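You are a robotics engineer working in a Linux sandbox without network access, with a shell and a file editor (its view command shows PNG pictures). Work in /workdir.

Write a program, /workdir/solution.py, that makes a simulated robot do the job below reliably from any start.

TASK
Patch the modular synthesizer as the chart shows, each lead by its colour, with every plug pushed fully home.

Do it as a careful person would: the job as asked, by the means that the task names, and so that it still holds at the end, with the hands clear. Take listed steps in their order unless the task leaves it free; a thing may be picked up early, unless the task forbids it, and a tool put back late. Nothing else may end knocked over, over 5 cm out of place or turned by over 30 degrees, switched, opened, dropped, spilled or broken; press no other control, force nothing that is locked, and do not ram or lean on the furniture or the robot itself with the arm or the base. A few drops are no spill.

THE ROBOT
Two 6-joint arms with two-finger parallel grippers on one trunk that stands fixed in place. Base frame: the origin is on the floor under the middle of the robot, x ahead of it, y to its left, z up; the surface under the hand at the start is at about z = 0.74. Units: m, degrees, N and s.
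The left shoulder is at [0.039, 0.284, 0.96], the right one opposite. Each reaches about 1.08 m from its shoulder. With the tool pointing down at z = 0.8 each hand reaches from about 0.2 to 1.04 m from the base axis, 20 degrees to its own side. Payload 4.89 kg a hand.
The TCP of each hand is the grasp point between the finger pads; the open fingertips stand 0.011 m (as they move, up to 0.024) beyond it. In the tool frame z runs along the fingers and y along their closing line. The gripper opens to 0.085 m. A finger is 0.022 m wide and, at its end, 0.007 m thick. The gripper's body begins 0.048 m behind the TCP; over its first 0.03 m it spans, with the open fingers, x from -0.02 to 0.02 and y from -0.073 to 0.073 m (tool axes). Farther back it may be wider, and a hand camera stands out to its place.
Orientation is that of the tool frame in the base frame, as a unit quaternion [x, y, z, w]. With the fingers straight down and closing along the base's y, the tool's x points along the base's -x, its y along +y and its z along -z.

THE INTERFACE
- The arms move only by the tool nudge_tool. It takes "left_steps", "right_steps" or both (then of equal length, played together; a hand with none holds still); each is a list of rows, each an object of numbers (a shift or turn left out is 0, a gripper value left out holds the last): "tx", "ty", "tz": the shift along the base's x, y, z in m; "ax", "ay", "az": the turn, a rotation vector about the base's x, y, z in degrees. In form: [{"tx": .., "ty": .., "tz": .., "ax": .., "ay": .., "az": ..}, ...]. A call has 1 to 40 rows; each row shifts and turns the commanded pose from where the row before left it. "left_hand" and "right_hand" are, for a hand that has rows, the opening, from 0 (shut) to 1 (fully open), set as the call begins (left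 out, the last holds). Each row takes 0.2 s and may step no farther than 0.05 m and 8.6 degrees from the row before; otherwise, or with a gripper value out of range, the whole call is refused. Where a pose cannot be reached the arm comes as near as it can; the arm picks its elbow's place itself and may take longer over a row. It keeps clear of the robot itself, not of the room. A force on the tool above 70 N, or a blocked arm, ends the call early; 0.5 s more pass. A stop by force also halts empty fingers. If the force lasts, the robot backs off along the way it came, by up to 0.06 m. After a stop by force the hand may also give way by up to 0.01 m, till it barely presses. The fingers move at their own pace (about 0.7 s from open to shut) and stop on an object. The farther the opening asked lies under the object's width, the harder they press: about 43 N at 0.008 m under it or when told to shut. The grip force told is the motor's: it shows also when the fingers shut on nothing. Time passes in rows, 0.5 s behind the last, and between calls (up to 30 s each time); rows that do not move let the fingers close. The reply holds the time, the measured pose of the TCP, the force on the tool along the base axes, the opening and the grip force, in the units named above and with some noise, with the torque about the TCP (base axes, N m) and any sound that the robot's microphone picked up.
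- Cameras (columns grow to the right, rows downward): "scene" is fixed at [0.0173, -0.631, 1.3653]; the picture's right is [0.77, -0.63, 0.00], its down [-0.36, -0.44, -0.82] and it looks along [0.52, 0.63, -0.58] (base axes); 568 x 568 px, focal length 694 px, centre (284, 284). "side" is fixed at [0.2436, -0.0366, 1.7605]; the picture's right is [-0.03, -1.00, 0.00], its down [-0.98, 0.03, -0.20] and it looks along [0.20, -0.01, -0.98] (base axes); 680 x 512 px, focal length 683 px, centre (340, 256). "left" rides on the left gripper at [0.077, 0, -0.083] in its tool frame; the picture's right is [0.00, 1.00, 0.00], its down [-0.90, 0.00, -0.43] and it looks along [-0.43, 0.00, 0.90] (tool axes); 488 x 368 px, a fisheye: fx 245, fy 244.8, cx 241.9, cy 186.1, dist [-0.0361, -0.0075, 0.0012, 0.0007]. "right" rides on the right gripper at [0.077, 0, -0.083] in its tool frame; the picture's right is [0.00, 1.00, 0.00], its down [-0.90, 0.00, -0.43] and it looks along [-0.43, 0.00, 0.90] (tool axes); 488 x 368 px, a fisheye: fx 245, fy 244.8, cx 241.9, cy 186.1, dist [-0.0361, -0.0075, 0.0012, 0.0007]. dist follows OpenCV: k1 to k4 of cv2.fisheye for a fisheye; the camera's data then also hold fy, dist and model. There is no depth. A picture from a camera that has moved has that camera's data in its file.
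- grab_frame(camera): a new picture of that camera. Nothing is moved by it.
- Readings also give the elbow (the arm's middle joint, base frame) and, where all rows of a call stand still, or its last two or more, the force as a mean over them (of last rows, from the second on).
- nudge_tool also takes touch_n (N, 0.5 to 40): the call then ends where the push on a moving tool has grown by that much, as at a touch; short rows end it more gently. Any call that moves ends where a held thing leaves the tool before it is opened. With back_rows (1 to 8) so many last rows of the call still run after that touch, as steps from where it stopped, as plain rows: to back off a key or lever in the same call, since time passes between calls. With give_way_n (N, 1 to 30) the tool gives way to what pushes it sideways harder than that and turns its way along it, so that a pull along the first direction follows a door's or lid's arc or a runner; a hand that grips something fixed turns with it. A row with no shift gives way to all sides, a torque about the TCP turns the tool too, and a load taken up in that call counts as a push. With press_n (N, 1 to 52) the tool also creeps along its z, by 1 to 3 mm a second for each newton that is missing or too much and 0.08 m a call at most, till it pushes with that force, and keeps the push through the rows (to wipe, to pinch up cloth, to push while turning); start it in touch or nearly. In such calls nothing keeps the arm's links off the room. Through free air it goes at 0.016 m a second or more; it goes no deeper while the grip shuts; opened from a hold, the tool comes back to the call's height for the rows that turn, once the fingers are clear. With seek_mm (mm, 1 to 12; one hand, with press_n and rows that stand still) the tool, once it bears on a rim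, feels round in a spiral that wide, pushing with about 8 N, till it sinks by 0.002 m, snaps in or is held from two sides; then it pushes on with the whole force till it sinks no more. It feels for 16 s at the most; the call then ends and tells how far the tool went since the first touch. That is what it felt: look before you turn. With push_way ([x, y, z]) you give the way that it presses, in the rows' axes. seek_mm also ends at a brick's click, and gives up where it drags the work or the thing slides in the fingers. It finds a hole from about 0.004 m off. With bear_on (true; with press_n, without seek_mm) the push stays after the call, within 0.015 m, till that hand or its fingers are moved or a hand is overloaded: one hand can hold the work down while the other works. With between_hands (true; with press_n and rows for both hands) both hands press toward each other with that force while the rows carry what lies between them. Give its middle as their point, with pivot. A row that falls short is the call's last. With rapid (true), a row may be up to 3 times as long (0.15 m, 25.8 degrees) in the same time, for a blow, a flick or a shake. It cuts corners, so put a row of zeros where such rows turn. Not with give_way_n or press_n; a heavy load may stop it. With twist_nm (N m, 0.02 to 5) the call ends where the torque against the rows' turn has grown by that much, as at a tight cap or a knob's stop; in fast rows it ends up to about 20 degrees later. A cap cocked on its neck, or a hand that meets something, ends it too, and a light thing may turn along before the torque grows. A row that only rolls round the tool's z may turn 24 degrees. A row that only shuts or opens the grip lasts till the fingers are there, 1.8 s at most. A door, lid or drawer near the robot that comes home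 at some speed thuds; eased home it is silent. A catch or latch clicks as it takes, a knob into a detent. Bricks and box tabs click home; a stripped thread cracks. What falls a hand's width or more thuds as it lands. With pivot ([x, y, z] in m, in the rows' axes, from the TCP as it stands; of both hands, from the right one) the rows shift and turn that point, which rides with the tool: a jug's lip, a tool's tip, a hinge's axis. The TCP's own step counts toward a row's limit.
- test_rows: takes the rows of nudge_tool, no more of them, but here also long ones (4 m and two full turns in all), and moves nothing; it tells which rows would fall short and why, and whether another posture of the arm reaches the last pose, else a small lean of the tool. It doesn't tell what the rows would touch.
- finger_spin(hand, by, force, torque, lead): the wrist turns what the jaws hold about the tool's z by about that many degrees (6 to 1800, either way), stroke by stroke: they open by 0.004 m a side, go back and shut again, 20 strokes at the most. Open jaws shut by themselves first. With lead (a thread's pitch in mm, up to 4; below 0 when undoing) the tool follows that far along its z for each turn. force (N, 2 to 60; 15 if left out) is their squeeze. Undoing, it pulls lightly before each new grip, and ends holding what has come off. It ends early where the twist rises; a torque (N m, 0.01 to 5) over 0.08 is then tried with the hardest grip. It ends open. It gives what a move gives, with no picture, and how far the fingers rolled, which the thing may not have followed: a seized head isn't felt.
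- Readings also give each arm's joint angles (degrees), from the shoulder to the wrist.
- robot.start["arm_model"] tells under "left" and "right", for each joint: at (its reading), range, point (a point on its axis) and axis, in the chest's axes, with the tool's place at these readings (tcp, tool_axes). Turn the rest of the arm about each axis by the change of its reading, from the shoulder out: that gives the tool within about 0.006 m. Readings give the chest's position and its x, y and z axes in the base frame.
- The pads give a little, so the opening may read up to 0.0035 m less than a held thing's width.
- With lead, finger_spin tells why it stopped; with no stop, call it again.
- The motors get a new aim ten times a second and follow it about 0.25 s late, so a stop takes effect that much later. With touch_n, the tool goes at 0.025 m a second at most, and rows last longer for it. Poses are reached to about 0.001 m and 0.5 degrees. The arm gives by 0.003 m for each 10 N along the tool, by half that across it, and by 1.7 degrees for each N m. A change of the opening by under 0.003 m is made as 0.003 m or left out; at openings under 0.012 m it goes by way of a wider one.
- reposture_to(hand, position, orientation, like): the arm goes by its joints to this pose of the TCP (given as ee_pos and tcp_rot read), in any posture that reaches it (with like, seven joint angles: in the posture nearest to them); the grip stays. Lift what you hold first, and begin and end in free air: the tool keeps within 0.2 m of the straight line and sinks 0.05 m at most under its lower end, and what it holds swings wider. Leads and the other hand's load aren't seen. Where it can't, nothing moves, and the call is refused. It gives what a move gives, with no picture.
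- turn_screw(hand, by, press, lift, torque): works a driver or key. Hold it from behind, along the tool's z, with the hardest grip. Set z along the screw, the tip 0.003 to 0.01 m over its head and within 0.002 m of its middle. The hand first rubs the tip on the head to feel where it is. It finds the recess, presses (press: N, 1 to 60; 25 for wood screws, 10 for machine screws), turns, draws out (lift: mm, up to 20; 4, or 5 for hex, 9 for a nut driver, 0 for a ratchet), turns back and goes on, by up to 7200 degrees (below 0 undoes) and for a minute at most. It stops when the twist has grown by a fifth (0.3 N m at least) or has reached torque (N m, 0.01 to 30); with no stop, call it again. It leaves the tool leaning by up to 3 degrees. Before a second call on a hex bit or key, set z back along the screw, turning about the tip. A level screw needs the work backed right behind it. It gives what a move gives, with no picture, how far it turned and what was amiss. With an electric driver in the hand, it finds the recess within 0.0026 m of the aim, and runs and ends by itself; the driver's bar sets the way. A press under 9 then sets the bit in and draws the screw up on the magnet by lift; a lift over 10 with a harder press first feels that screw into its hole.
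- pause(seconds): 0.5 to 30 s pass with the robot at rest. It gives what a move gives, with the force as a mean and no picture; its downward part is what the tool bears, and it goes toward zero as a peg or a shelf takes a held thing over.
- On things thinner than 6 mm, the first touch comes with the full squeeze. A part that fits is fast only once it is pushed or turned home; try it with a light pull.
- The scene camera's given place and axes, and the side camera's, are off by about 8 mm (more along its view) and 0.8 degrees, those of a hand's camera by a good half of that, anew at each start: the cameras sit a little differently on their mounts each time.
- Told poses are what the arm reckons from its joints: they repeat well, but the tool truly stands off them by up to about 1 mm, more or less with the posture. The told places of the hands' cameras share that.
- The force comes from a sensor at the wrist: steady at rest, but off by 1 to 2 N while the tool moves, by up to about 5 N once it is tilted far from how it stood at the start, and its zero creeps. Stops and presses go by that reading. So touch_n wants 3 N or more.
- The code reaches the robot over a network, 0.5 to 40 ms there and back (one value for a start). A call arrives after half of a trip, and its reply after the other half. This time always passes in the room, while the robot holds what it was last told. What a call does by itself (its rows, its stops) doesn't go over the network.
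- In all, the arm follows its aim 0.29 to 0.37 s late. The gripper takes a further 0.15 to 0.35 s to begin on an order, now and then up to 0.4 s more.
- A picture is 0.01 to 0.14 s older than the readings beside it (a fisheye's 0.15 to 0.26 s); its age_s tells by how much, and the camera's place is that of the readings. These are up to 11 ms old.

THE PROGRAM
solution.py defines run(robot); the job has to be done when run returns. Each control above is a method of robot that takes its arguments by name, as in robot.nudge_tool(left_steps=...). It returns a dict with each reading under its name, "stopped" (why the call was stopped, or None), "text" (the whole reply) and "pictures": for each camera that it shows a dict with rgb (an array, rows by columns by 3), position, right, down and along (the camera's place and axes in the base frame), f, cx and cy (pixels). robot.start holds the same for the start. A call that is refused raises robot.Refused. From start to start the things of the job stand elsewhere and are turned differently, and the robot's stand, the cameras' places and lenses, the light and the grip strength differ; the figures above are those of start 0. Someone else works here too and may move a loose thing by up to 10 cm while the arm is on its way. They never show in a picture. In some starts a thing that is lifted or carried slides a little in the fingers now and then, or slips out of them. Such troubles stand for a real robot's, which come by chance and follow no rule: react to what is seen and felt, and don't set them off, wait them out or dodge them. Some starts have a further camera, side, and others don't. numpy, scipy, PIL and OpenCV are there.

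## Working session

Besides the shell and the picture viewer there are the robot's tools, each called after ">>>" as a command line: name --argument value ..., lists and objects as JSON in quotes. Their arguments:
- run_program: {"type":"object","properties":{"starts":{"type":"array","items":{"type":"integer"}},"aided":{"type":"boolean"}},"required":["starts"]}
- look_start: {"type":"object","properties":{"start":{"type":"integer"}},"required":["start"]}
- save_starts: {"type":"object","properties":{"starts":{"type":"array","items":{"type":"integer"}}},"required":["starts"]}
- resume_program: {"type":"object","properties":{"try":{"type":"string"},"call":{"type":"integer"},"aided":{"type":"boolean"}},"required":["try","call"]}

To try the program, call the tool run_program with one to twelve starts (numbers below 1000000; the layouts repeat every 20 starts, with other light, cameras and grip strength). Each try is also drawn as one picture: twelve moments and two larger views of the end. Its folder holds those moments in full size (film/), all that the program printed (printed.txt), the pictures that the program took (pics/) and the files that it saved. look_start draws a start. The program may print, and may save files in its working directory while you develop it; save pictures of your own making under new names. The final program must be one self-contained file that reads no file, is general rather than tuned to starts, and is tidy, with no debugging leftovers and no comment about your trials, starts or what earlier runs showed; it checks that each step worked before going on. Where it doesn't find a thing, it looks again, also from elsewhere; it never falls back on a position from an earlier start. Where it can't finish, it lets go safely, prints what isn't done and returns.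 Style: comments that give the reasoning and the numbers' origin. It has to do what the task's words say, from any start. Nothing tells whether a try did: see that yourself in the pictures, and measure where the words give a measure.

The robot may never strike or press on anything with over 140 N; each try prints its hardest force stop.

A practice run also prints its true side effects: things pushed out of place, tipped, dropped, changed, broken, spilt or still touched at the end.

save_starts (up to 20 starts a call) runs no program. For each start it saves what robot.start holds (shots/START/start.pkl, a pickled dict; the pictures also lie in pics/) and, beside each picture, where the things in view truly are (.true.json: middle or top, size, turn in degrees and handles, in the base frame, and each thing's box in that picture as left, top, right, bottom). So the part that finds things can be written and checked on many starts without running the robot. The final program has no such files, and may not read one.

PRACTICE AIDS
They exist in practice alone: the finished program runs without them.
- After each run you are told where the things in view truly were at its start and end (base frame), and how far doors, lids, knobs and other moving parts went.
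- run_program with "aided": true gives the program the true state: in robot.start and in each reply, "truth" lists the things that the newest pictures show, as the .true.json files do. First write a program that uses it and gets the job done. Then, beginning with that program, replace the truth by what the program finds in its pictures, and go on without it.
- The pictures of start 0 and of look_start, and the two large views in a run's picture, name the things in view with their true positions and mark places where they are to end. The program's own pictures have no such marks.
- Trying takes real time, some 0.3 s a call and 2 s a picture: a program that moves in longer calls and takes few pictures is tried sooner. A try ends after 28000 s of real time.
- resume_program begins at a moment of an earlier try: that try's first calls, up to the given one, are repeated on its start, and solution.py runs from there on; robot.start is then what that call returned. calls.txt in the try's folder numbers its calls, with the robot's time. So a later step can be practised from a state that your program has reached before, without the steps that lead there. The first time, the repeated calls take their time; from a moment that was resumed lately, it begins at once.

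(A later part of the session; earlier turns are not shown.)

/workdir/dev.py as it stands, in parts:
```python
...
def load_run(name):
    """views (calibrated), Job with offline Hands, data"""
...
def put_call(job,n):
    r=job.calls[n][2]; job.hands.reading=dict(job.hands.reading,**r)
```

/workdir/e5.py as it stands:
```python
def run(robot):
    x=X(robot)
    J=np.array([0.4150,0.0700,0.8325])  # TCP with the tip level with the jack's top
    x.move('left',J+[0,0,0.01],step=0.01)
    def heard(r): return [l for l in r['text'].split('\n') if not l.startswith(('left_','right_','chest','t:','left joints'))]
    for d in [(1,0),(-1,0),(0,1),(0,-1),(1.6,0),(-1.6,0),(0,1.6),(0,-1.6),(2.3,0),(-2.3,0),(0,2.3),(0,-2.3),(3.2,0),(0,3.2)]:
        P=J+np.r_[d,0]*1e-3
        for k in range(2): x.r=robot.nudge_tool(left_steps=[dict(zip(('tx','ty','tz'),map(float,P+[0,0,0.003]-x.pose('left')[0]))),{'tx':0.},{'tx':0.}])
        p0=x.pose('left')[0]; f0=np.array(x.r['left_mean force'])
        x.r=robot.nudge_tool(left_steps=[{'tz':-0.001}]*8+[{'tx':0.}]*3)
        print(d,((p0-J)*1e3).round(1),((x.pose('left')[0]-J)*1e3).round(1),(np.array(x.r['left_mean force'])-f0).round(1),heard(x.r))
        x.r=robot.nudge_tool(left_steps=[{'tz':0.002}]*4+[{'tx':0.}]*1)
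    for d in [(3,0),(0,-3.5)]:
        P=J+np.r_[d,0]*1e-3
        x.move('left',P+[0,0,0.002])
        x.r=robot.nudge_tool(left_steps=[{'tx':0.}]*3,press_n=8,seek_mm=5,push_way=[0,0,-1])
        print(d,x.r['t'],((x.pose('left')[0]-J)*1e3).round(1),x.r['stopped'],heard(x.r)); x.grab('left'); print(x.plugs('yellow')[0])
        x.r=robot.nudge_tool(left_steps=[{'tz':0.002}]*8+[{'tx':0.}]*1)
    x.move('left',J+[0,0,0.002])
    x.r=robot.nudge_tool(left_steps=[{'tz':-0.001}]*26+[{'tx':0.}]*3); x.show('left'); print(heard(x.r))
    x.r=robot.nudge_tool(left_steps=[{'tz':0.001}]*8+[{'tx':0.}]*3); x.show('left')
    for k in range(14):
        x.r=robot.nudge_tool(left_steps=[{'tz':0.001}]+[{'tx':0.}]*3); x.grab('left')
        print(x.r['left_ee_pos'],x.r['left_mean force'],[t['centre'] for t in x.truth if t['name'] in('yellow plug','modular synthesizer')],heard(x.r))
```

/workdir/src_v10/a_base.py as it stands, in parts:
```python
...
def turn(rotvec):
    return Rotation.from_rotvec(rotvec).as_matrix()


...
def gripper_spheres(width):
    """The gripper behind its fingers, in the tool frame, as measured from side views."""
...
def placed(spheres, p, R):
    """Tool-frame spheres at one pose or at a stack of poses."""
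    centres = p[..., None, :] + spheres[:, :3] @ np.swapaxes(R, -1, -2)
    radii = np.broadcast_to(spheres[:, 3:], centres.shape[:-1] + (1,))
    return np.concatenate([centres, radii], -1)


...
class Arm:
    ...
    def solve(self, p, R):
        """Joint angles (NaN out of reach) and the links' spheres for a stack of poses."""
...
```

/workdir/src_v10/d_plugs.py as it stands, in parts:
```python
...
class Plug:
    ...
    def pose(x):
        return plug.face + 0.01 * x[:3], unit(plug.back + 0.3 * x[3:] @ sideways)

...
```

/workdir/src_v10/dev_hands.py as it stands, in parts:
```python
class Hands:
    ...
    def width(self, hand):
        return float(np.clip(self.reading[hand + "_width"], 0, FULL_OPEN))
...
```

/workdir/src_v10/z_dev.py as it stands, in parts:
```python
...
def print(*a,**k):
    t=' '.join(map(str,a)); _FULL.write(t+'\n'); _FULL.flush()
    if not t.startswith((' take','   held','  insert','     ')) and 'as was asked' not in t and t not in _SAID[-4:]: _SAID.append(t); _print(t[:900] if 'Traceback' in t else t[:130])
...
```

```bash
cd /workdir && cat > t12.py <<'EOF'
from dev import *
vs,job=load_run('047_start5019'); H=job.hands
def body(h):
    p,R=H.pose(h); j,l=H.arms[h].solve(p[None],R[None]); return j[0],l[0],placed(gripper_spheres(H.width(h)),p,R)
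for n in (703,705,707,709,711):
    put_call(job,n); j,l,g=body('left'); _,l2,g2=body('right')
    def near(a,b):
        d=np.linalg.norm(a[:,None,:3]-b[None,:,:3],axis=-1)-a[:,None,3]-b[None,:,3]; i=np.unravel_index(d.argmin(),d.shape); return '%.3f %s'%(d.min(),tuple(map(int,i)))
    print(n,j.round(),'grip-fore',near(g,l[6:14]),'grip-cuff',near(g,l[14:18]),'grip-upper',near(g,l[:6]),'L-R',near(np.r_[l,g],np.r_[l2,g2]),'moment',H.reading['left_moment'],'F tool',(np.array(H.reading['left_contact_force'])@H.pose('left')[1]).round())
put_call(job,703); p,R=H.pose('left')
for k,row in enumerate(job.calls[705][1]['left_steps'][:10]):
    p=p+[row.get(a,0) for a in('tx','ty','tz')]; R=turn(np.radians([row.get(a,0) for a in('ax','ay','az')]))@R
    j,l=H.arms['left'].solve(p[None],R[None]); g=placed(gripper_spheres(0.085),p,R)
    print(k+1,p.round(3),j[0].round(),near(g,l[0,6:14]),near(np.r_[l[0],g],np.r_[l2,g2]))
print(H.arms['left'].limits.T, H.arms['left'].link,H.arms['left'].tool,H.arms['left'].offset)
print(job.calls[705][2]['text'][:300])
EOF
python3 t12.py; ls runs/047_start5019/film
```

```text
703 [ 64.  26. 134. 165. 155.  84.] grip-fore 0.018 (16, 7) grip-cuff 0.010 (8, 3) grip-upper 0.270 (8, 2) L-R 0.151 (33, 40) moment [0.06, -0.25, -0.29] F tool [1. 3. 3.]
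705 [ 58.  28. 125. 151. 172. 103.] grip-fore -0.009 (16, 7) grip-cuff -0.010 (16, 0) grip-upper 0.310 (8, 3) L-R 0.058 (47, 40) moment [-1.82, -9.07, 3.07] F tool [100. -85. 102.]
707 [ 65.  38. 136. 173. 172. 101.] grip-fore -0.010 (16, 7) grip-cuff -0.011 (16, 0) grip-upper 0.251 (8, 2) L-R 0.175 (45, 40) moment [-2.18, -10.45, -0.69] F tool [110. -36.  95.]
709 [ 63.  42. 134. 182. 172.  95.] grip-fore -0.010 (16, 7) grip-cuff -0.014 (16, 0) grip-upper 0.249 (8, 3) L-R 0.170 (47, 40) moment [0.86, -0.07, 0.67] F tool [ 10. -77.  77.]
711 [ 60.  49. 131. 201. 167.  55.] grip-fore -0.005 (16, 7) grip-cuff -0.011 (16, 0) grip-upper 0.229 (8, 3) L-R 0.169 (33, 40) moment [0.1, -1.4, -1.48] F tool [14. -2. 25.]
1 [0.326 0.068 0.922] [ 64.  19. 133. 158. 155.  84.] 0.002 (16, 7) 0.117 (44, 40)
2 [0.326 0.068 0.962] [ 64.  13. 131. 150. 155.  84.] 0.002 (16, 7) 0.097 (44, 40)
3 [0.326 0.068 1.001] [ 64.   8. 129. 143. 155.  84.] 0.002 (16, 7) 0.086 (44, 40)
4 [0.326 0.068 1.041] [ 64.   3. 127. 135. 155.  84.] 0.002 (16, 7) 0.089 (44, 40)
5 [0.326 0.068 1.08 ] [ 64.  -1. 124. 128. 155.  84.] 0.002 (16, 7) 0.105 (44, 40)
6 [0.332 0.101 1.08 ] [ 60.  -6. 130. 143. 150.  63.] -0.000 (16, 7) 0.116 (44, 40)
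7 [0.338 0.134 1.08 ] [ 54. -12. 136. 153. 143.  46.] 0.011 (16, 7) 0.134 (44, 40)
8 [0.344 0.168 1.08 ] [ 47. -19. 140. 158. 135.  30.] 0.030 (16, 7) 0.158 (44, 40)
9 [0.35  0.201 1.08 ] [ 37. -27. 144. 157. 124.  15.] 0.054 (5, 7) 0.186 (44, 40)
10 [0.356 0.234 1.08 ] [ 25. -36. 145. 153. 112.  -1.] 0.065 (6, 7) 0.217 (44, 40)
[[-170.  -95.    2.  -66. -170. -175.]
 [ 170.  112.  164.  273.  170.  175.]] 0.09997982284773117 0.24201000378205412 -0.13395208999999997
t: 1055.2
left_ee_pos: [0.4011, 0.0708, 0.9472]
left_tcp_rot: [-0.273, 0.704, 0.125, 0.644]
left_contact_force: [129.8, -38.5, -96.4]
left_moment: [-1.82, -9.07, 3.07]
left_width: 0.0504
left_finger_force: 0.0
left_joint angles: [58.6, 27.2, 0.0, 125.3, 147.7, 172.2, 105.3]
left_elbow: [0.156, 0.249
00_0s.png
01_55s.png
02_101s.png
03_163s.png
04_262s.png
05_413s.png
06_571s.png
07_788s.png
08_975s.png
09_1206s.png
10_1411s.png
11_1712s.png
```

```bash
cd /workdir; ls; wc -l src/*.py; cat build.sh
```

```text
build.sh
dev.py
e1.py
e2.py
e3.py
e4.py
e5.py
e6.py
e7.py
explib.py
held.pkl
heldE.npy
lay.py
lg.py
lib0.py
log.txt
mont.py
pics
resume.py
runs
shots
solution.py
src
src_v1
src_v10
src_v2
src_v3
src_v4
src_v5
src_v6
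src_v7
src_v8
src_v9
st.py
start0
sy.py
t1.py
t10.py
t11.py
t12.py
t13.py
t13a.py
t14.py
t15.py
t16.py
t17.py
t2.py
t3.py
t4.py
t5.py
t6.py
t7.py
t8.py
t9.py
tidy1.py
tidy2.py
tr.py
v
x1.py
x2.py
x3.py
   190 src/a_base.py
   114 src/b_view.py
   216 src/c_boards.py
   186 src/d_plugs.py
    32 src/dev_hands.py
   134 src/e_room.py
   242 src/f_hands.py
   149 src/g_grasps.py
   644 src/h_job.py
    18 src/x_exp.py
   109 src/z_dev.py
  2034 total
#!/bin/sh
# build.sh [dev]: concatenate src into solution.py
cd /workdir
cat src/[a-h]_*.py > solution.py
[ "$1" = dev ] && cat src/z_dev.py >> solution.py
python3 -c "import ast;ast.parse(open('solution.py').read())" && wc -l solution.py
```

```bash
cd /workdir; cat src/a_*.py src/b_*.py
```

```text
"""Patch a modular synthesizer as its chart shows, with two arms and their hand cameras.

The cameras are first calibrated on the panel's jacks, the chart is read, and the things on the
table are carved out as obstacles. Then, lead by lead: one hand lifts a plug, the other takes the
plug that hangs below it, and both carry the slack lead over the panel, since a springy cord
would otherwise throw its loose end against the case. Each camera measures how the plug sits in
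the other hand, and each plug is pushed till it snaps home. At the end every plug is looked at.

Lengths are in metres and in the base frame unless a name says otherwise. A pose is a pair
(position, matrix whose columns are the tool's axes).
"""
import cv2
import numpy as np
from scipy import ndimage, optimize
from scipy.spatial import cKDTree
from scipy.spatial.transform import Rotation

UP = np.array([0.0, 0.0, 1.0])
HANDS = ("left", "right")
OTHER = {"left": "right", "right": "left"}
SIDE = {"left": 1.0, "right": -1.0}     # sign of y on the hand's own side
TABLE_Z = 0.74
FULL_OPEN = 0.085
NO_SPHERES = np.zeros((0, 4))


def unit(v):
    return v / np.linalg.norm(v, axis=-1, keepdims=True)


def heading(degrees):
    """The level unit vector at this angle from the base's x."""
    a = np.radians(degrees)
    return np.stack([np.cos(a), np.sin(a), 0.0 * a], -1)


def turn(rotvec):
    return Rotation.from_rotvec(rotvec).as_matrix()


def aim(yaw, lean):
    """Tool axes with the fingers leaning from straight down toward `yaw`.

    The camera rides on the side that faces away from `yaw`.
    """
    down = np.diag([-1.0, 1.0, -1.0])
    return turn(np.multiply.outer(np.radians(yaw), UP)) @ turn([0, -np.radians(lean), 0]) @ down


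def ramp(x, zero, one):
    """0 at `zero` and beyond, 1 at `one` and beyond, and linear between them."""
    return np.clip((x - zero) / (one - zero), 0.0, 1.0)


def search(score, middle, spread, step):
    """The best point within `spread` of `middle` and its score: a grid, then ever finer ones round the best."""
    def grid(centre, half, step):
        axes = [c + s * np.arange(-round(h / s), round(h / s) + 1) for c, h, s in zip(centre, half, step)]
        return np.stack(np.meshgrid(*axes), -1).reshape(-1, len(axes))

    points, step = grid(middle, spread, step), np.array(step)
    for keep in (24, 8, 3, 1):
        scores = np.concatenate([score(points[k:k + 4000]) for k in range(0, len(points), 4000)])
        best, step = points[np.argsort(-scores)[:keep]], step / 2
        points = np.concatenate([grid(point, step, step) for point in best])
    return best[0], float(scores.max())


# ---------------------------------------------------------------- robot shape

def finger_reach(width):
    """How far the fingertips stand beyond the TCP: they swing on 57 mm links."""
    return 0.024 - 0.057 + np.sqrt(0.057 ** 2 - (width / 2 - 0.005) ** 2)


def finger_boxes(width):
    """The two fingers as (low corner, high corner) in the tool frame."""
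    tip, inner = finger_reach(width), width / 2
    return [(np.array([-0.011, y, tip - 0.044]), np.array([0.011, y + 0.013, tip]))
            for y in (inner, -inner - 0.013)]


def chain(a, b, radius, count):
    """Spheres (x, y, z, radius) from a to b; a and b may be stacks of points."""
    t = np.linspace(0, 1, count)[:, None]
    centres = np.asarray(a)[..., None, :] * (1 - t) + np.asarray(b)[..., None, :] * t
    return np.concatenate([centres, np.full(centres.shape[:-1] + (1,), radius)], -1)


def gripper_spheres(width):
    """The gripper behind its fingers, in the tool frame, as measured from side views."""
    tip, half, opened = finger_reach(width), width / 2, width / FULL_OPEN
    parts = [chain([0, -0.022, -0.070], [0, 0.022, -0.070], 0.024, 3),         # palm
             chain([0, 0, -0.110], [0, 0, -0.240], 0.040, 6),                   # motor and wrist
             chain([-0.043, 0, -0.092], [-0.043, 0, -0.112], 0.026, 2),         # box at its back
             chain([0.082, 0, -0.098], [0.082, 0, -0.098], 0.023, 1)]           # camera
    for s in (1, -1):
        knuckle = [0, s * (0.057 + 0.010 * opened), -0.067 - 0.019 * opened]
        parts.append(chain([0, s * (half + 0.022), tip - 0.051], knuckle, 0.013, 5))
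        parts.append(chain([0, s * (half + 0.004), tip - 0.050], [0, s * 0.013, -0.060], 0.016, 3))
    return np.concatenate(parts)


def finger_points(width):
    """Points on the fingers' outlines, as spheres of no size."""
    grids = [np.stack(np.meshgrid(*map(np.linspace, lo, hi, (3, 2, 4))), -1).reshape(-1, 3)
             for lo, hi in finger_boxes(width)]
    return np.pad(np.concatenate(grids), ((0, 0), (0, 1)))


def placed(spheres, p, R):
    """Tool-frame spheres at one pose or at a stack of poses."""
    centres = p[..., None, :] + spheres[:, :3] @ np.swapaxes(R, -1, -2)
    radii = np.broadcast_to(spheres[:, 3:], centres.shape[:-1] + (1,))
    return np.concatenate([centres, radii], -1)


def sphere_gaps(spheres, others):
    """For each sphere, the gap to the nearest of the others."""
    apart = np.linalg.norm(spheres[..., :, None, :3] - others[..., None, :, :3], axis=-1)
    return (apart - others[..., None, :, 3]).min(-1, initial=np.inf) - spheres[..., 3]


UPPER_ARM, FROM_WRIST = np.s_[:6], np.s_[14:]       # among the spheres of an arm


class Arm:
    """Closed-form kinematics of one arm, in the elbow-up posture that it starts in."""

    def __init__(self, model, chest):
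        point, axis = np.array(model["point"]) + chest, np.array(model["axis"])
        tcp, across = np.array(model["tcp"]) + chest, axis[1]

        def in_plane(v):
            return np.linalg.norm(v - (v @ across) * across)

        wrist = point[5] + ((tcp - point[5]) @ axis[5]) * axis[5]
        self.base, self.sense = point[0], np.sign(axis[0][2])
        self.offset = (wrist - self.base) @ across
        self.upper, self.fore = in_plane(point[3] - point[1]), in_plane(point[4] - point[3])
        self.link, self.tool = np.linalg.norm(wrist - point[5]), np.linalg.norm(tcp - wrist)
        self.limits = np.delete(np.array(model["range"]), 2, 0)     # the third entry is no joint

    def solve(self, p, R):
        """Joint angles (NaN out of reach) and the links' spheres for a stack of poses."""
        x, z = R[..., 0], R[..., 2]
        wrist = p - self.tool * z
        d = wrist - self.base
        with np.errstate(invalid="ignore"):
            swing = np.arctan2(d[:, 1], d[:, 0]) - np.arcsin(self.offset / np.hypot(d[:, 0], d[:, 1]))
            out = np.stack([np.cos(swing), np.sin(swing), 0 * swing], -1)
            across = np.cross(UP, out)
            link = unit(np.cross(z, across))
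            cuff = wrist - self.link * link
            r, h = ((cuff - self.base) * out).sum(-1), cuff[:, 2] - self.base[2]
            bend = np.arccos((r * r + h * h - self.upper ** 2 - self.fore ** 2) / (2 * self.upper * self.fore))
        lift = np.arctan2(r, h) - np.arctan2(self.fore * np.sin(bend), self.upper + self.fore * np.cos(bend))
        pitch = lift + bend + np.arctan2(link[:, 2], (link * out).sum(-1))
        tilt = np.pi / 2 - self.sense * np.arcsin((z * across).sum(-1))
        roll = -self.sense * np.arctan2((np.cross(link, x) * z).sum(-1), -(link * x).sum(-1))
        joints = np.degrees(np.stack([self.sense * swing, lift, bend, pitch, tilt, roll], -1))
        elbow = self.base + self.upper * (np.sin(lift)[:, None] * out + np.cos(lift)[:, None] * UP)
        aside = self.offset * across
        spheres = np.concatenate([chain(self.base + aside, elbow + aside, 0.062, 6),
                                  chain(elbow, cuff - aside, 0.055, 8),
                                  chain(cuff - 1.2 * aside, cuff, 0.050, 4),
                                  chain(cuff - 0.02 * link, wrist, 0.050, 4),
                                  chain(wrist - 0.02 * z, wrist, 0.048, 2)], 1)
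        return joints, spheres

    def slack(self, joints):
        """Degrees left to the nearest joint stop; a near-straight elbow counts as one."""
        room = np.minimum(joints - self.limits[:, 0], self.limits[:, 1] - joints).min(-1)
        return np.nan_to_num(np.minimum(room, joints[:, 2] - 15), nan=-90.0)


def poses_between(start, goal, count):
    """Poses evenly spaced on the straight move from `start` to `goal`, without the start itself."""
    t = np.arange(1, count + 1)[:, None] / count
    rotvec = Rotation.from_matrix(goal[1] @ start[1].T).as_rotvec()
    return start[0] + t * (goal[0] - start[0]), turn(t * rotvec) @ start[1]


def poses_along(start, goals, step, degrees):
    """Poses on straight moves through `goals`, at most `step` and `degrees` apart."""
    legs = []
    for a, b in zip([start] + goals, goals):
        angle = np.degrees(Rotation.from_matrix(b[1] @ a[1].T).magnitude())
        legs.append(poses_between(a, b, int(max(np.linalg.norm(b[0] - a[0]) / step, angle / degrees)) + 1))
    return tuple(np.concatenate(part) for part in zip(*legs))


# -------------------------------------------------------------------- cameras

FAR = 10.0


class Lens:
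    """What belongs to one hand's camera: its fisheye model, mounting error and colour cast."""

    def __init__(self, picture):
        self.focal = np.array([picture["f"], picture.get("fy", picture["f"])])
        self.centre = np.array([picture["cx"], picture["cy"]])
        self.k = np.array(picture.get("dist", np.zeros(4)))
        self.mount = np.zeros(6)        # rotation vector and shift, in the camera's axes
        self.gain = np.ones(3, np.float32)
        rows, cols = picture["rgb"].shape[:2]
        m = (np.stack(np.meshgrid(np.arange(cols), np.arange(rows)), -1) - self.centre) / self.focal
        radius = np.maximum(np.linalg.norm(m, axis=-1), 1e-9)
        table = np.linspace(0, 1.5, 1500)
        theta = np.interp(radius, self.distort(table), table)
        self.rays = np.dstack([m * (np.sin(theta) / radius)[..., None], np.cos(theta)])
        self.lit = radius < 1.02        # the fisheye's image circle; the corners are black

    def distort(self, theta):
        t = theta * theta
        return theta * (1 + t * (self.k[0] + t * (self.k[1] + t * (self.k[2] + t * self.k[3]))))

    def pixel(self, q):
        r = np.maximum(np.hypot(q[..., 0], q[..., 1]), 1e-9)
        theta = np.minimum(np.arctan2(r, q[..., 2]), 1.5)
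        return q[..., :2] * (self.distort(theta) / r)[..., None] * self.focal + self.centre


class View:
    """One picture of a hand's camera, with the shape of the robot when it was taken."""

    def __init__(self, hand, picture, lens, grippers, links):
        self.hand, self.lens, self.raw = hand, lens, picture["rgb"]
        self.grippers, self.links = grippers, links     # {hand: (p, R, width)}, other arm's spheres
        u, _, vt = np.linalg.svd(np.array([picture[k] for k in ("right", "down", "along")]).T)
        self.told = (np.array(picture["position"]), u @ vt)
        self.wobble = np.zeros(6)       # the arm's own error in this picture, once the panel has shown it
        self.refresh()

    def refresh(self):
        """Apply the lens's present calibration."""
        self.eye, self.axes = self.mounted(self.lens.mount + self.wobble)
        self.rgb = self.raw.astype(np.float32) * self.lens.gain
        self.cache = {}

    def mounted(self, error):
        eye, axes = self.told
        return eye + axes @ error[3:], axes @ turn(error[:3])

    def pixel(self, points):
        return self.lens.pixel((points - self.eye) @ self.axes)

    def rays(self, window=np.s_[:, :]):
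        return self.lens.rays[window] @ self.axes.T

    def sample(self, image, points, smooth=True):
        """Values of `image` where the points appear; zero outside the picture."""
        uv = self.pixel(points).astype(np.float32).reshape(-1, 2)
        n = len(uv)
        grid = np.pad(uv, ((0, -n % 1024), (0, 0))).reshape(-1, 1024, 2)    # remap wants a 2-D map
        got = cv2.remap(image, grid, None, cv2.INTER_LINEAR if smooth else cv2.INTER_NEAREST)
        return got.reshape((-1,) + image.shape[2:])[:n].reshape(points.shape[:-1] + image.shape[2:])

    def free_range(self):
        """How far each pixel sees before it meets the robot; zero in the black corners."""
        if "range" not in self.cache:
            rays = self.rays(np.s_[::2, ::2]).astype(np.float32)
            depth = np.where(self.lens.lit[::2, ::2], FAR, 0.0)
            spheres = [self.links]
            for p, R, width in self.grippers.values():
                body = placed(gripper_spheres(width), p, R)
                spheres.append(body[np.linalg.norm(body[:, :3] - self.eye, axis=1) > body[:, 3] + 0.008])
                for lo, hi in finger_boxes(width):
                    depth = np.minimum(depth, box_depth((self.eye - p) @ R, rays @ R, lo - 0.0005, hi + 0.0005))
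            spheres = np.concatenate(spheres)
            distances = np.linalg.norm(spheres[:, :3] - self.eye, axis=1)
            cones = np.sqrt(1 - np.minimum((spheres[:, 3] + 0.003) / distances, 1) ** 2)
            hit = rays @ unit(spheres[:, :3] - self.eye).T.astype(np.float32) > cones
            depth = np.minimum(depth, np.where(hit, (distances - spheres[:, 3]).astype(np.float32), FAR).min(-1))
            size = self.raw.shape[1::-1]
            self.cache["range"] = cv2.resize(depth.astype(np.float32), size, interpolation=cv2.INTER_NEAREST)
        return self.cache["range"]

    def open_pixels(self):
        """1 where the picture surely shows the room and not the robot, else 0."""
        if "open" not in self.cache:
            self.cache["open"] = cv2.erode((self.free_range() == FAR).astype(np.float32), np.ones((7, 7)))
        return self.cache["open"]

    def sees(self, points):
        return self.sample(self.free_range(), points, False) > np.linalg.norm(points - self.eye, axis=-1)


def box_depth(origin, rays, lo, hi):
    """Distance along each ray to an axis-aligned box; infinite where it misses."""
    with np.errstate(divide="ignore", invalid="ignore"):
        a, b = (lo - origin) / rays, (hi - origin) / rays
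    enter, leave = np.minimum(a, b).max(-1), np.maximum(a, b).min(-1)
    return np.where((enter <= leave) & (leave > 0), enter, np.inf)


def balance_colours(lens, views):
    """Set the gains that make the grey table, most of any overhead picture, neutral."""
    pixels = np.concatenate([v.raw[v.open_pixels() > 0] for v in views]).astype(np.float32)
    level = np.median(pixels, axis=0)
    for spread in (0.3, 0.15):
        level = np.median(pixels[np.abs(pixels / level - 1).max(1) < spread], axis=0)
    lens.gain = (1 / level).astype(np.float32)
```

```bash
cd /workdir; cat src/e_*.py src/f_*.py
```

```text
# ------------------------------------------------------------ chart's reading

def read_chart(views, place):
    """{colour: its two jacks, left one first}, or None unless every drawn lead has two clear ends."""
    ring = [(0.0055 * np.cos(a), 0.0055 * np.sin(a)) for a in np.arange(8) * np.pi / 4]     # dots are 8.5 mm in radius
    shifts = np.arange(-0.010, 0.0101, 0.002)
    local = np.array([[[on_chart((2 - module) * CHART_PITCH + a + left, CHART_ROWS[row] + b + up) for a, b in ring]
                       for module, row in JACKS] for left in shifts for up in shifts])
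    points = to_base(place, local)
    filled, count = 0.0, 0.1
    for view in views:
        seen = view.sees(points)
        hits = [seen * (view.sample(coloured(view, colour), points) > 0.5) for colour in LEAD_COLOURS]
        filled = filled + np.stack(hits, -1).sum(-2)
        count = count + seen.sum(-1, keepdims=True)
    shares = filled / count
    shares = shares[shares.max(-1).sum(-1).argmax()]
    # A drawn cord that only crosses a jack covers under a third of the ring, a dot most of it.
    if ((shares.max(-1) > 0.35) & (shares.max(-1) < 0.6)).any():
        return None
    ends = {colour: sorted(jack for jack, share in zip(JACKS, column) if share >= 0.6)
            for colour, column in zip(LEAD_COLOURS, shares.T)}
    patch = {colour: jacks for colour, jacks in ends.items() if jacks}
    return patch if patch and all(len(jacks) == 2 for jacks in patch.values()) else None


# ------------------------------------------------------------------ obstacles

CELL = 0.01
GRID_ORIGIN = np.array([0.0, -0.85, TABLE_Z])
GRID_SHAPE = (120, 171, 40)
CHART_DEPTH = 0.193     # of its footprint


def any_lead(view):
    return np.max([coloured(view, colour) for colour in LEAD_COLOURS], axis=0)


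def bare(view):
    """1 where a pixel shows bare table: smooth, grey and wide, which a pale label or cap is not.

    A smaller patch counts if cords fence it in and it is as bright as the table beyond them.
    """
    if "bare" not in view.cache:
        _, saturation, value = cv2.split(cv2.cvtColor(cv2.GaussianBlur(view.rgb, (0, 0), 1.2), cv2.COLOR_RGB2HSV))
        slope = np.hypot(*np.gradient(np.log(value + 0.1)))
        smooth = (saturation < 0.13) & (value > 0.35) & (slope < 0.03) & (view.open_pixels() > 0)
        labels, count = ndimage.label(ndimage.binary_opening(smooth, iterations=1))
        sizes = np.bincount(labels.ravel())[labels] * (labels > 0)
        wide = sizes > 2500     # pixels; a bottle's label has fewer even from close by
        beyond = value[tuple(ndimage.distance_transform_edt(~wide, return_distances=False, return_indices=True))]
        leads = any_lead(view) > 0.5
        cords = leads & ~ndimage.maximum_filter(ndimage.minimum_filter(leads, 9), 21)
        fenced, brightness = (ndimage.mean(image, labels, np.arange(count + 1))[labels]
                              for image in (ndimage.maximum_filter(cords, 15), value / (beyond + 0.01)))
        table = wide | (sizes > 100) & (fenced > 0.25) & (np.abs(brightness - 1) < 0.2)
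        view.cache["bare"] = ndimage.binary_dilation(table).astype(np.float32)
    return view.cache["bare"]


def grid_value(grid, points, order=1, mode="constant"):
    """The values of a plan of the table, or of a grid of the space over it, at these points."""
    indices = np.moveaxis((points - GRID_ORIGIN)[..., :grid.ndim] / CELL, -1, 0)
    return ndimage.map_coordinates(grid, indices, order=order, mode=mode)


def box_distance(points, lo, hi):
    outside = np.maximum(np.subtract(lo, points), np.subtract(points, hi))
    return np.linalg.norm(np.maximum(outside, 0), axis=-1) + np.minimum(outside.max(-1), 0)


class Room:
    """What stands on the table: the synthesizer and chart by their sizes, the rest as carved from views.

    A point is free if some view shows bare table behind it, and solid if every view that
    should show table behind it shows something else.
    """

    def __init__(self, views, synth, chart):
        self.synth = synth
        cells = GRID_ORIGIN + CELL * np.stack(np.indices(GRID_SHAPE[:2] + (1,)), -1)[:, :, 0]
        bare_in = sum(view.sample(bare(view), cells) > 0.9 for view in views)
        covered = bare_in == 0
        # The table is convex, so what lies outside the hull of its bare part is floor.
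        labels, _ = ndimage.label(~covered)
        largest = np.argwhere(labels == np.bincount(labels.ravel())[1:].argmax() + 1)
        hull = cv2.convexHull(largest[:, ::-1].astype(np.int32))
        table = cv2.erode(cv2.fillConvexPoly(np.zeros(GRID_SHAPE[:2], np.uint8), hull, 1), np.ones((3, 3)))
        off_synth = (np.abs(to_own(synth, cells)[..., :2]) > SYNTH_HALF + 0.02).any(-1)
        covered &= (table > 0) & off_synth

        levels = np.arange(1, 26) * CELL
        points, free, judged = cells[covered][:, None] + levels[:, None] * UP, False, False
        for view in views:
            stretch = (view.eye[2] - TABLE_Z) / np.maximum(view.eye[2] - points[..., 2:], 1e-3)
            on_table = grid_value(table, view.eye + (points - view.eye) * stretch, order=0) > 0
            judged |= on_table & (view.sample(view.open_pixels(), points) > 0.9)
            free |= view.sample(bare(view), points) > 0.9
        solid = judged & ~free
        # A column ends at its first gap of 3 cm: a pale label may cut a shorter one into a bottle.
        unbroken = np.logical_and.accumulate(ndimage.maximum_filter1d(solid, 3, origin=-1), axis=1)
        heights = np.zeros(GRID_SHAPE[:2])
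        heights[covered] = (levels * solid * unbroken).max(1)
        # Leads are left out by their lowness, though a plug may leave a spike of a cell or two.
        # The rest grows by a cell for what carving nibbled off.
        tall = heights > 0.035
        tall &= (heights > 0.055) | (ndimage.uniform_filter(tall * 25.0, 5) > 3.5)
        heights = ndimage.maximum_filter(np.where(tall, heights + CELL, -1.0), 3)
        # A lead that is laid down bows out by some 10 cm, which must not reach a bottle or the table's edge.
        safe = ndimage.distance_transform_edt((heights < 0) & (table > 0)) * CELL - 0.09
        back, left, _ = np.moveaxis(to_own(chart, cells), -1, 0)
        under_chart = (np.abs(left) < CHART_HALF_WIDTH + CELL) & (back > -CELL) & (back < CHART_DEPTH)
        sloping = np.minimum((back + CELL) / np.tan(CHART_LEAN), CHART_LENGTH * np.cos(CHART_LEAN))
        heights[under_chart] = sloping[under_chart]
        air = np.arange(GRID_SHAPE[2]) * CELL > heights[..., None]
        self.distance = (ndimage.distance_transform_edt(air) - 0.5) * CELL
        # Carving cannot tell a grey wall from the table, so nothing may go farther back than the chart's foot.
        self.rear = to_base(chart, [[CHART_DEPTH, side * CHART_HALF_WIDTH, 0] for side in (1, -1)])[:, 0].max()
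        # How far the table is vacant round each cell. Here leads count as well, so most views must show bare table.
        seen_in = sum(view.sample(view.open_pixels(), cells) for view in views)
        vacant = (bare_in > 0.6 * seen_in) & off_synth & (heights < 0) & (cells[..., 0] < self.rear)
        self.vacancy = np.minimum(ndimage.distance_transform_edt(vacant) * CELL, safe)

    def clearance(self, spheres):
        """For each sphere, the gap to the nearest thing."""
        centres = spheres[..., :3]
        own = to_own(self.synth, centres)
        gaps = [centres[..., 2] - TABLE_Z, self.rear - centres[..., 0],
                box_distance(own, np.append(-SYNTH_HALF, 0), np.append(SYNTH_HALF, PANEL_HEIGHT)),
                box_distance(own, [0.02, -SYNTH_HALF[1], 0], np.append(SYNTH_HALF, KNOB_HEIGHT)),
                grid_value(self.distance, centres, mode="nearest")]
        return np.minimum.reduce(gaps) - spheres[..., 3]


# ---------------------------------------------------------------------- hands

class Trouble(Exception):
    """A step did not work; the caller looks again and starts over from the present state."""


STILL = {"tx": 0.0}
NARROW = 0.030          # opening that passes between two plugs 40 mm apart
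WIDE = 0.045            # opening for a plug that sways in the air
RETREAT = 0.06          # drawn back this far, the fingertips are clear of a plug and its cord
SELF_GAP = 0.021        # the robot refuses to bring its own parts closer than about 2 cm
CAMERA, CAMERA_AXIS = np.array([0.077, 0, -0.083]), np.array([-0.43, 0, 0.90])      # in the tool frame


def as_rows(start, points, axes):
    """The rows of nudge_tool that lead from `start` through these poses.

    The robot rounds rows to 0.1 mm and 0.01 degrees, so each row makes up for the last one's rounding.
    """
    (p, R), rows = start, []
    for point, turned in zip(points, axes):
        shift, twist = np.round(point - p, 4), np.round(Rotation.from_matrix(turned @ R.T).as_rotvec(degrees=True), 2)
        p, R = p + shift, turn(np.radians(twist)) @ R
        rows.append(dict(zip(("tx", "ty", "tz", "ax", "ay", "az"), map(float, (*shift, *twist)))))
    return rows


class Hands:
    """Both arms: their pictures, what they hold, and moves that are checked before and after."""

    def __init__(self, robot):
        self.robot, self.reading = robot, robot.start
        chest = np.array(robot.start["chest position"])
        self.arms = {hand: Arm(robot.start["arm_model"][hand], chest) for hand in HANDS}
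        self.lenses = {hand: Lens(robot.start["pictures"][hand]) for hand in HANDS}
        self.held = {}                      # hand: its plug, in the tool frame
        self.room = None                    # unknown until the first pictures
        self.fixtures = NO_SPHERES          # spheres round the plugs that are in
        self.loops = NO_SPHERES             # spheres in which their cords may hang
        self.heard_pop = False              # the sound of a plug leaving its jack

    def pose(self, hand):
        return np.array(self.reading[hand + "_ee_pos"]), Rotation.from_quat(self.reading[hand + "_tcp_rot"]).as_matrix()

    def width(self, hand):
        return float(np.clip(self.reading[hand + "_width"], 0, FULL_OPEN))

    def force(self, hand):
        """The mean force on the tool over the still rows that end every move."""
        return np.array(self.reading.get(hand + "_mean force", self.reading[hand + "_contact_force"]))

    def look(self, hand):
        picture = self.robot.grab_frame(camera=hand)["pictures"][hand]
        p, R = self.pose(OTHER[hand])
        links = self.arms[OTHER[hand]].solve(p[None], R[None])[1][0]
        grippers = {h: self.pose(h) + (self.width(h),) for h in HANDS}
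        return View(hand, picture, self.lenses[hand], grippers, np.nan_to_num(links))

    # ---- checking

    def margins(self, paths, width=None, pins=True, avoid=NO_SPHERES):
        """For each step of the hands' paths {hand: (points, axes)}, the room to spare in metres."""
        bodies, spare = {}, np.inf
        for hand in HANDS:
            points, axes = paths.get(hand) or [part[None] for part in self.pose(hand)]
            opening = width if width and hand in paths else self.width(hand)
            joints, links = self.arms[hand].solve(points, axes)
            body = np.concatenate([np.nan_to_num(links), placed(gripper_spheres(opening), points, axes)], 1)
            tips = finger_points(opening)
            if pins and hand in self.held:
                tips = np.concatenate([tips, chain(self.held[hand].tip, self.held[hand].face, 0.0, 2)])
            tips = placed(tips, points, axes)
            bodies[hand] = np.concatenate([body, tips[:, ::3]], 1)
            if hand in paths:
                # A joint's last 5 degrees are left alone; each further degree counts as 2 mm.
                spare = np.minimum(spare, (self.arms[hand].slack(joints) - 5) * 0.002)
                spare = np.minimum(spare, sphere_gaps(body[:, FROM_WRIST], body[:, UPPER_ARM]).min(1) - SELF_GAP)
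                spare = np.minimum(spare, self.room_for(body).min(1) - 0.004)
                spare = np.minimum(spare, self.room_for(tips).min(1))
                spare = np.minimum(spare, sphere_gaps(bodies[hand], avoid).min(1))
        return np.minimum(spare, sphere_gaps(*bodies.values()).min(-1) - SELF_GAP)

    def room_for(self, spheres):
        if self.room is None:       # nothing on the table is taller than the chart
            return spheres[..., 2] - spheres[..., 3] - np.where(spheres[..., 0] > 0.2, 1.01, TABLE_Z)
        return np.minimum(self.room.clearance(spheres), sphere_gaps(spheres, self.fixtures))

    def in_reach(self, ways):
        """Ask the robot, which also knows the shape of its trunk, about the ways {hand: poses}, in up to 40 rows."""
        rows = {}
        for hand, way in ways.items():
            start = self.pose(hand)
            legs = [poses_between(a, b, min(40 // len(way), 8)) for a, b in zip([start] + way, way)]
            rows[hand + "_steps"] = as_rows(start, *map(np.concatenate, zip(*legs)))
        return "fall short" not in self.robot.test_rows(**rows)["text"]

    def can_follow(self, hand, way):
        return self.margins({hand: poses_along(self.pose(hand), way, 0.02, 8)}).min() > 0 and self.in_reach({hand: way})

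    def sweeps_loops(self, points, axes):
        """Whether a path takes the gripper among the cords other than straight up at its start or down at its end."""
        gripper = placed(np.concatenate([gripper_spheres(WIDE), finger_points(WIDE)]), points, axes)
        bearing = np.column_stack([points[:, :2], axes.reshape(-1, 9)])     # all of a pose but its height
        rising, sinking = (np.abs(bearing - bearing[k]).max(1) < 0.001 for k in (0, -1))
        return bool(((sphere_gaps(gripper, self.loops).min(1) < 0) & ~rising & ~sinking).any())

    def route(self, hand, goal, width=None, beyond=(), avoid=NO_SPHERES):
        """Poses that lead to the goal, as directly as the room allows, or None.

        The poses `beyond` the goal must be in reach from there as well.
        """
        (p0, R0), (p1, R1) = self.pose(hand), goal
        ends = self.margins({hand: (np.array([p0, p1]), np.array([R0, R1]))}, width, avoid=avoid)
        if ends[1] < 0:
            return None
        ways, asked = [[]], []
        for z in (max(p0[2], p1[2]), max(p0[2], p1[2]) + 0.07, 1.08, 1.16):
            up, over = np.append(p0[:2], z), np.append(p1[:2], z)
            own_side = np.array([0.40, 0.34 * SIDE[hand], z])
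            ways += [[(up, R0), (over, R1)], [(up, R0), ((up + over) / 2, aim(0, 0)), (over, R1)],
                     [(up, R0), (own_side, aim(0, 0)), (over, R1)], [(up, aim(0, 0)), (over, R1)]]
        # Keep 2 cm clear on the way, except close to an end that is itself tighter. As a last
        # resort, use up the allowances that the margins contain.
        for wish, pardon in ((0.02, 0.002), (0.005, 0.002), (0.0, 0.006)):
            for k, way in enumerate(ways):
                points, axes = poses_along((p0, R0), way + [goal], 0.02, 4)
                need = np.minimum(*(end - pardon + 0.1 * np.linalg.norm(points - p, axis=1)
                                    for end, p in zip(ends, (p0, p1))))
                if k in asked or len(asked) == 4 or wish and self.sweeps_loops(points, axes):
                    continue
                if (self.margins({hand: (points, axes)}, width, avoid=avoid) >= np.minimum(need, wish)).all():
                    if self.in_reach({hand: way + [goal, *beyond]}):
                        return way + [goal]
                    asked.append(k)
        return None

    # ---- moving

    def play(self, paths, widths=None, still=2, **options):
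        """Send the paths as rows, with still rows behind them so that pictures and forces are settled.

        Rows count from the measured pose, so each move also takes out the last one's error.
        """
        rows = {hand: as_rows(self.pose(hand), *path) + [STILL] * still for hand, path in paths.items()}
        options.update({hand + "_hand": width / FULL_OPEN for hand, width in (widths or {}).items()})
        for first in range(0, max(map(len, rows.values())), 40):
            steps = {hand + "_steps": own[first:first + 40] for hand, own in rows.items()}
            try:
                self.reading = self.robot.nudge_tool(**steps, **options)
            except self.robot.Refused as refusal:
                raise Trouble(f"a move was refused: {refusal}") from refusal
            self.heard_pop |= "pop" in self.reading["text"]
            if self.reading["stopped"] or "out of reach" in self.reading["text"]:
                break
        if "left the tool" in (self.reading["stopped"] or ""):     # give the fingers time to show which hand it was
            self.reading = self.robot.pause(seconds=1.0)
        lost = [hand for hand in self.held if self.width(hand) < 0.008]     # a barrel reads 0.012, its cord 0.004
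        for hand in lost:
            del self.held[hand]
        if lost:
            raise Trouble(f"the plug slipped out of the {lost[0]} hand")

    def arrived(self, hand, goal):
        p, R = self.pose(hand)
        return np.linalg.norm(p - goal[0]) < 0.005 and Rotation.from_matrix(R @ goal[1].T).magnitude() < 0.05

    def travel(self, paths, widths=None, **options):
        """Play paths through free air, and make sure that the hands came to their ends."""
        self.play(paths, widths, **options)
        for hand, (points, axes) in paths.items():
            if self.reading["stopped"] or not self.arrived(hand, (points[-1], axes[-1])):
                raise Trouble(f"the {hand} hand fell short ({self.reading['stopped'] or 'out of reach'})")

    def follow(self, hand, way, width=None, step=0.04):
        self.travel({hand: poses_along(self.pose(hand), way, step, 8)}, width and {hand: width})

    def go(self, hand, goals, width=None, beyond=(), avoid=NO_SPHERES):
        """Move to the first of the goals that can be reached; False if there is none."""
        for goal in goals:
            way = self.route(hand, goal, width, beyond, avoid)
            if way:
                self.follow(hand, way, width)
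                return True
        return False

    def must_go(self, hand, goals, width=None):
        if not self.go(hand, goals, width):
            raise Trouble(f"no free way for the {hand} hand")

    def look_from(self, hand, poses, width=None):
        """A list of one picture, from the first of the poses that is free and clear of the cords; else of none."""
        return [self.look(hand)] if self.go(hand, poses, width, avoid=self.loops) else []

    def in_step(self, goals):
        count = max(len(poses_along(self.pose(hand), [goals[hand]], 0.03, 6)[0]) for hand in HANDS)
        return {hand: poses_between(self.pose(hand), goals[hand], count) for hand in HANDS}

    def go_together(self, goals, beyond=None):
        """Move both hands straight and in step, so that a lead between them stays slack; False if there is no room.

        The points `beyond` the goals must be in reach from there as well. A cord that has got
        round a gripper comes taut; then the hands go back and the lower one lets go of it.
        """
        starts, paths = {hand: self.pose(hand) for hand in HANDS}, self.in_step(goals)
        spare = self.margins(paths)
        ways = {hand: [goals[hand]] + ([(beyond[hand], goals[hand][1])] if beyond else []) for hand in HANDS}
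        if spare[-1] < 0 or spare.min() < min(spare[0], 0) or not self.in_reach(ways):
            return False
        try:
            self.travel(paths, touch_n=10)      # turning the hand alone shifts the reading by up to 5 N
        except Trouble:
            if self.held and self.reading["stopped"] and "left the tool" not in self.reading["stopped"]:
                self.travel(self.in_step(starts))
                self.let_go(min(self.held, key=lambda hand: starts[hand][0][2]), WIDE)
            raise
        return True

    def shift(self, hand, by, step, **options):
        p, R = self.pose(hand)
        self.play({hand: poses_along((p, R), [(p + by, R)], step, 8)}, **options)

    def wait(self, hand, seconds, width=None):
        p, R = self.pose(hand)
        self.play({hand: (p[None], R[None])}, None if width is None else {hand: width}, still=round(seconds / 0.2))

    def release(self, hand, width):
        self.held.pop(hand, None)
        self.wait(hand, 1.0, width)

    def let_go(self, hand, width=NARROW):
        """Open the hand and draw it back along its fingers, so that no cord stays between them."""
        self.release(hand, width)
        self.shift(hand, -RETREAT * self.pose(hand)[1][:, 2], 0.015)


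def viewpoint(target, yaw, lean, distance):
    """A tool pose whose camera has the target 13 degrees off the tool's z, well clear of the fingers."""
    R = aim(yaw, lean)
    sight = np.array([-np.sin(np.radians(13)), 0, np.cos(np.radians(13))])
    return target - R @ (distance * sight + CAMERA), R
```

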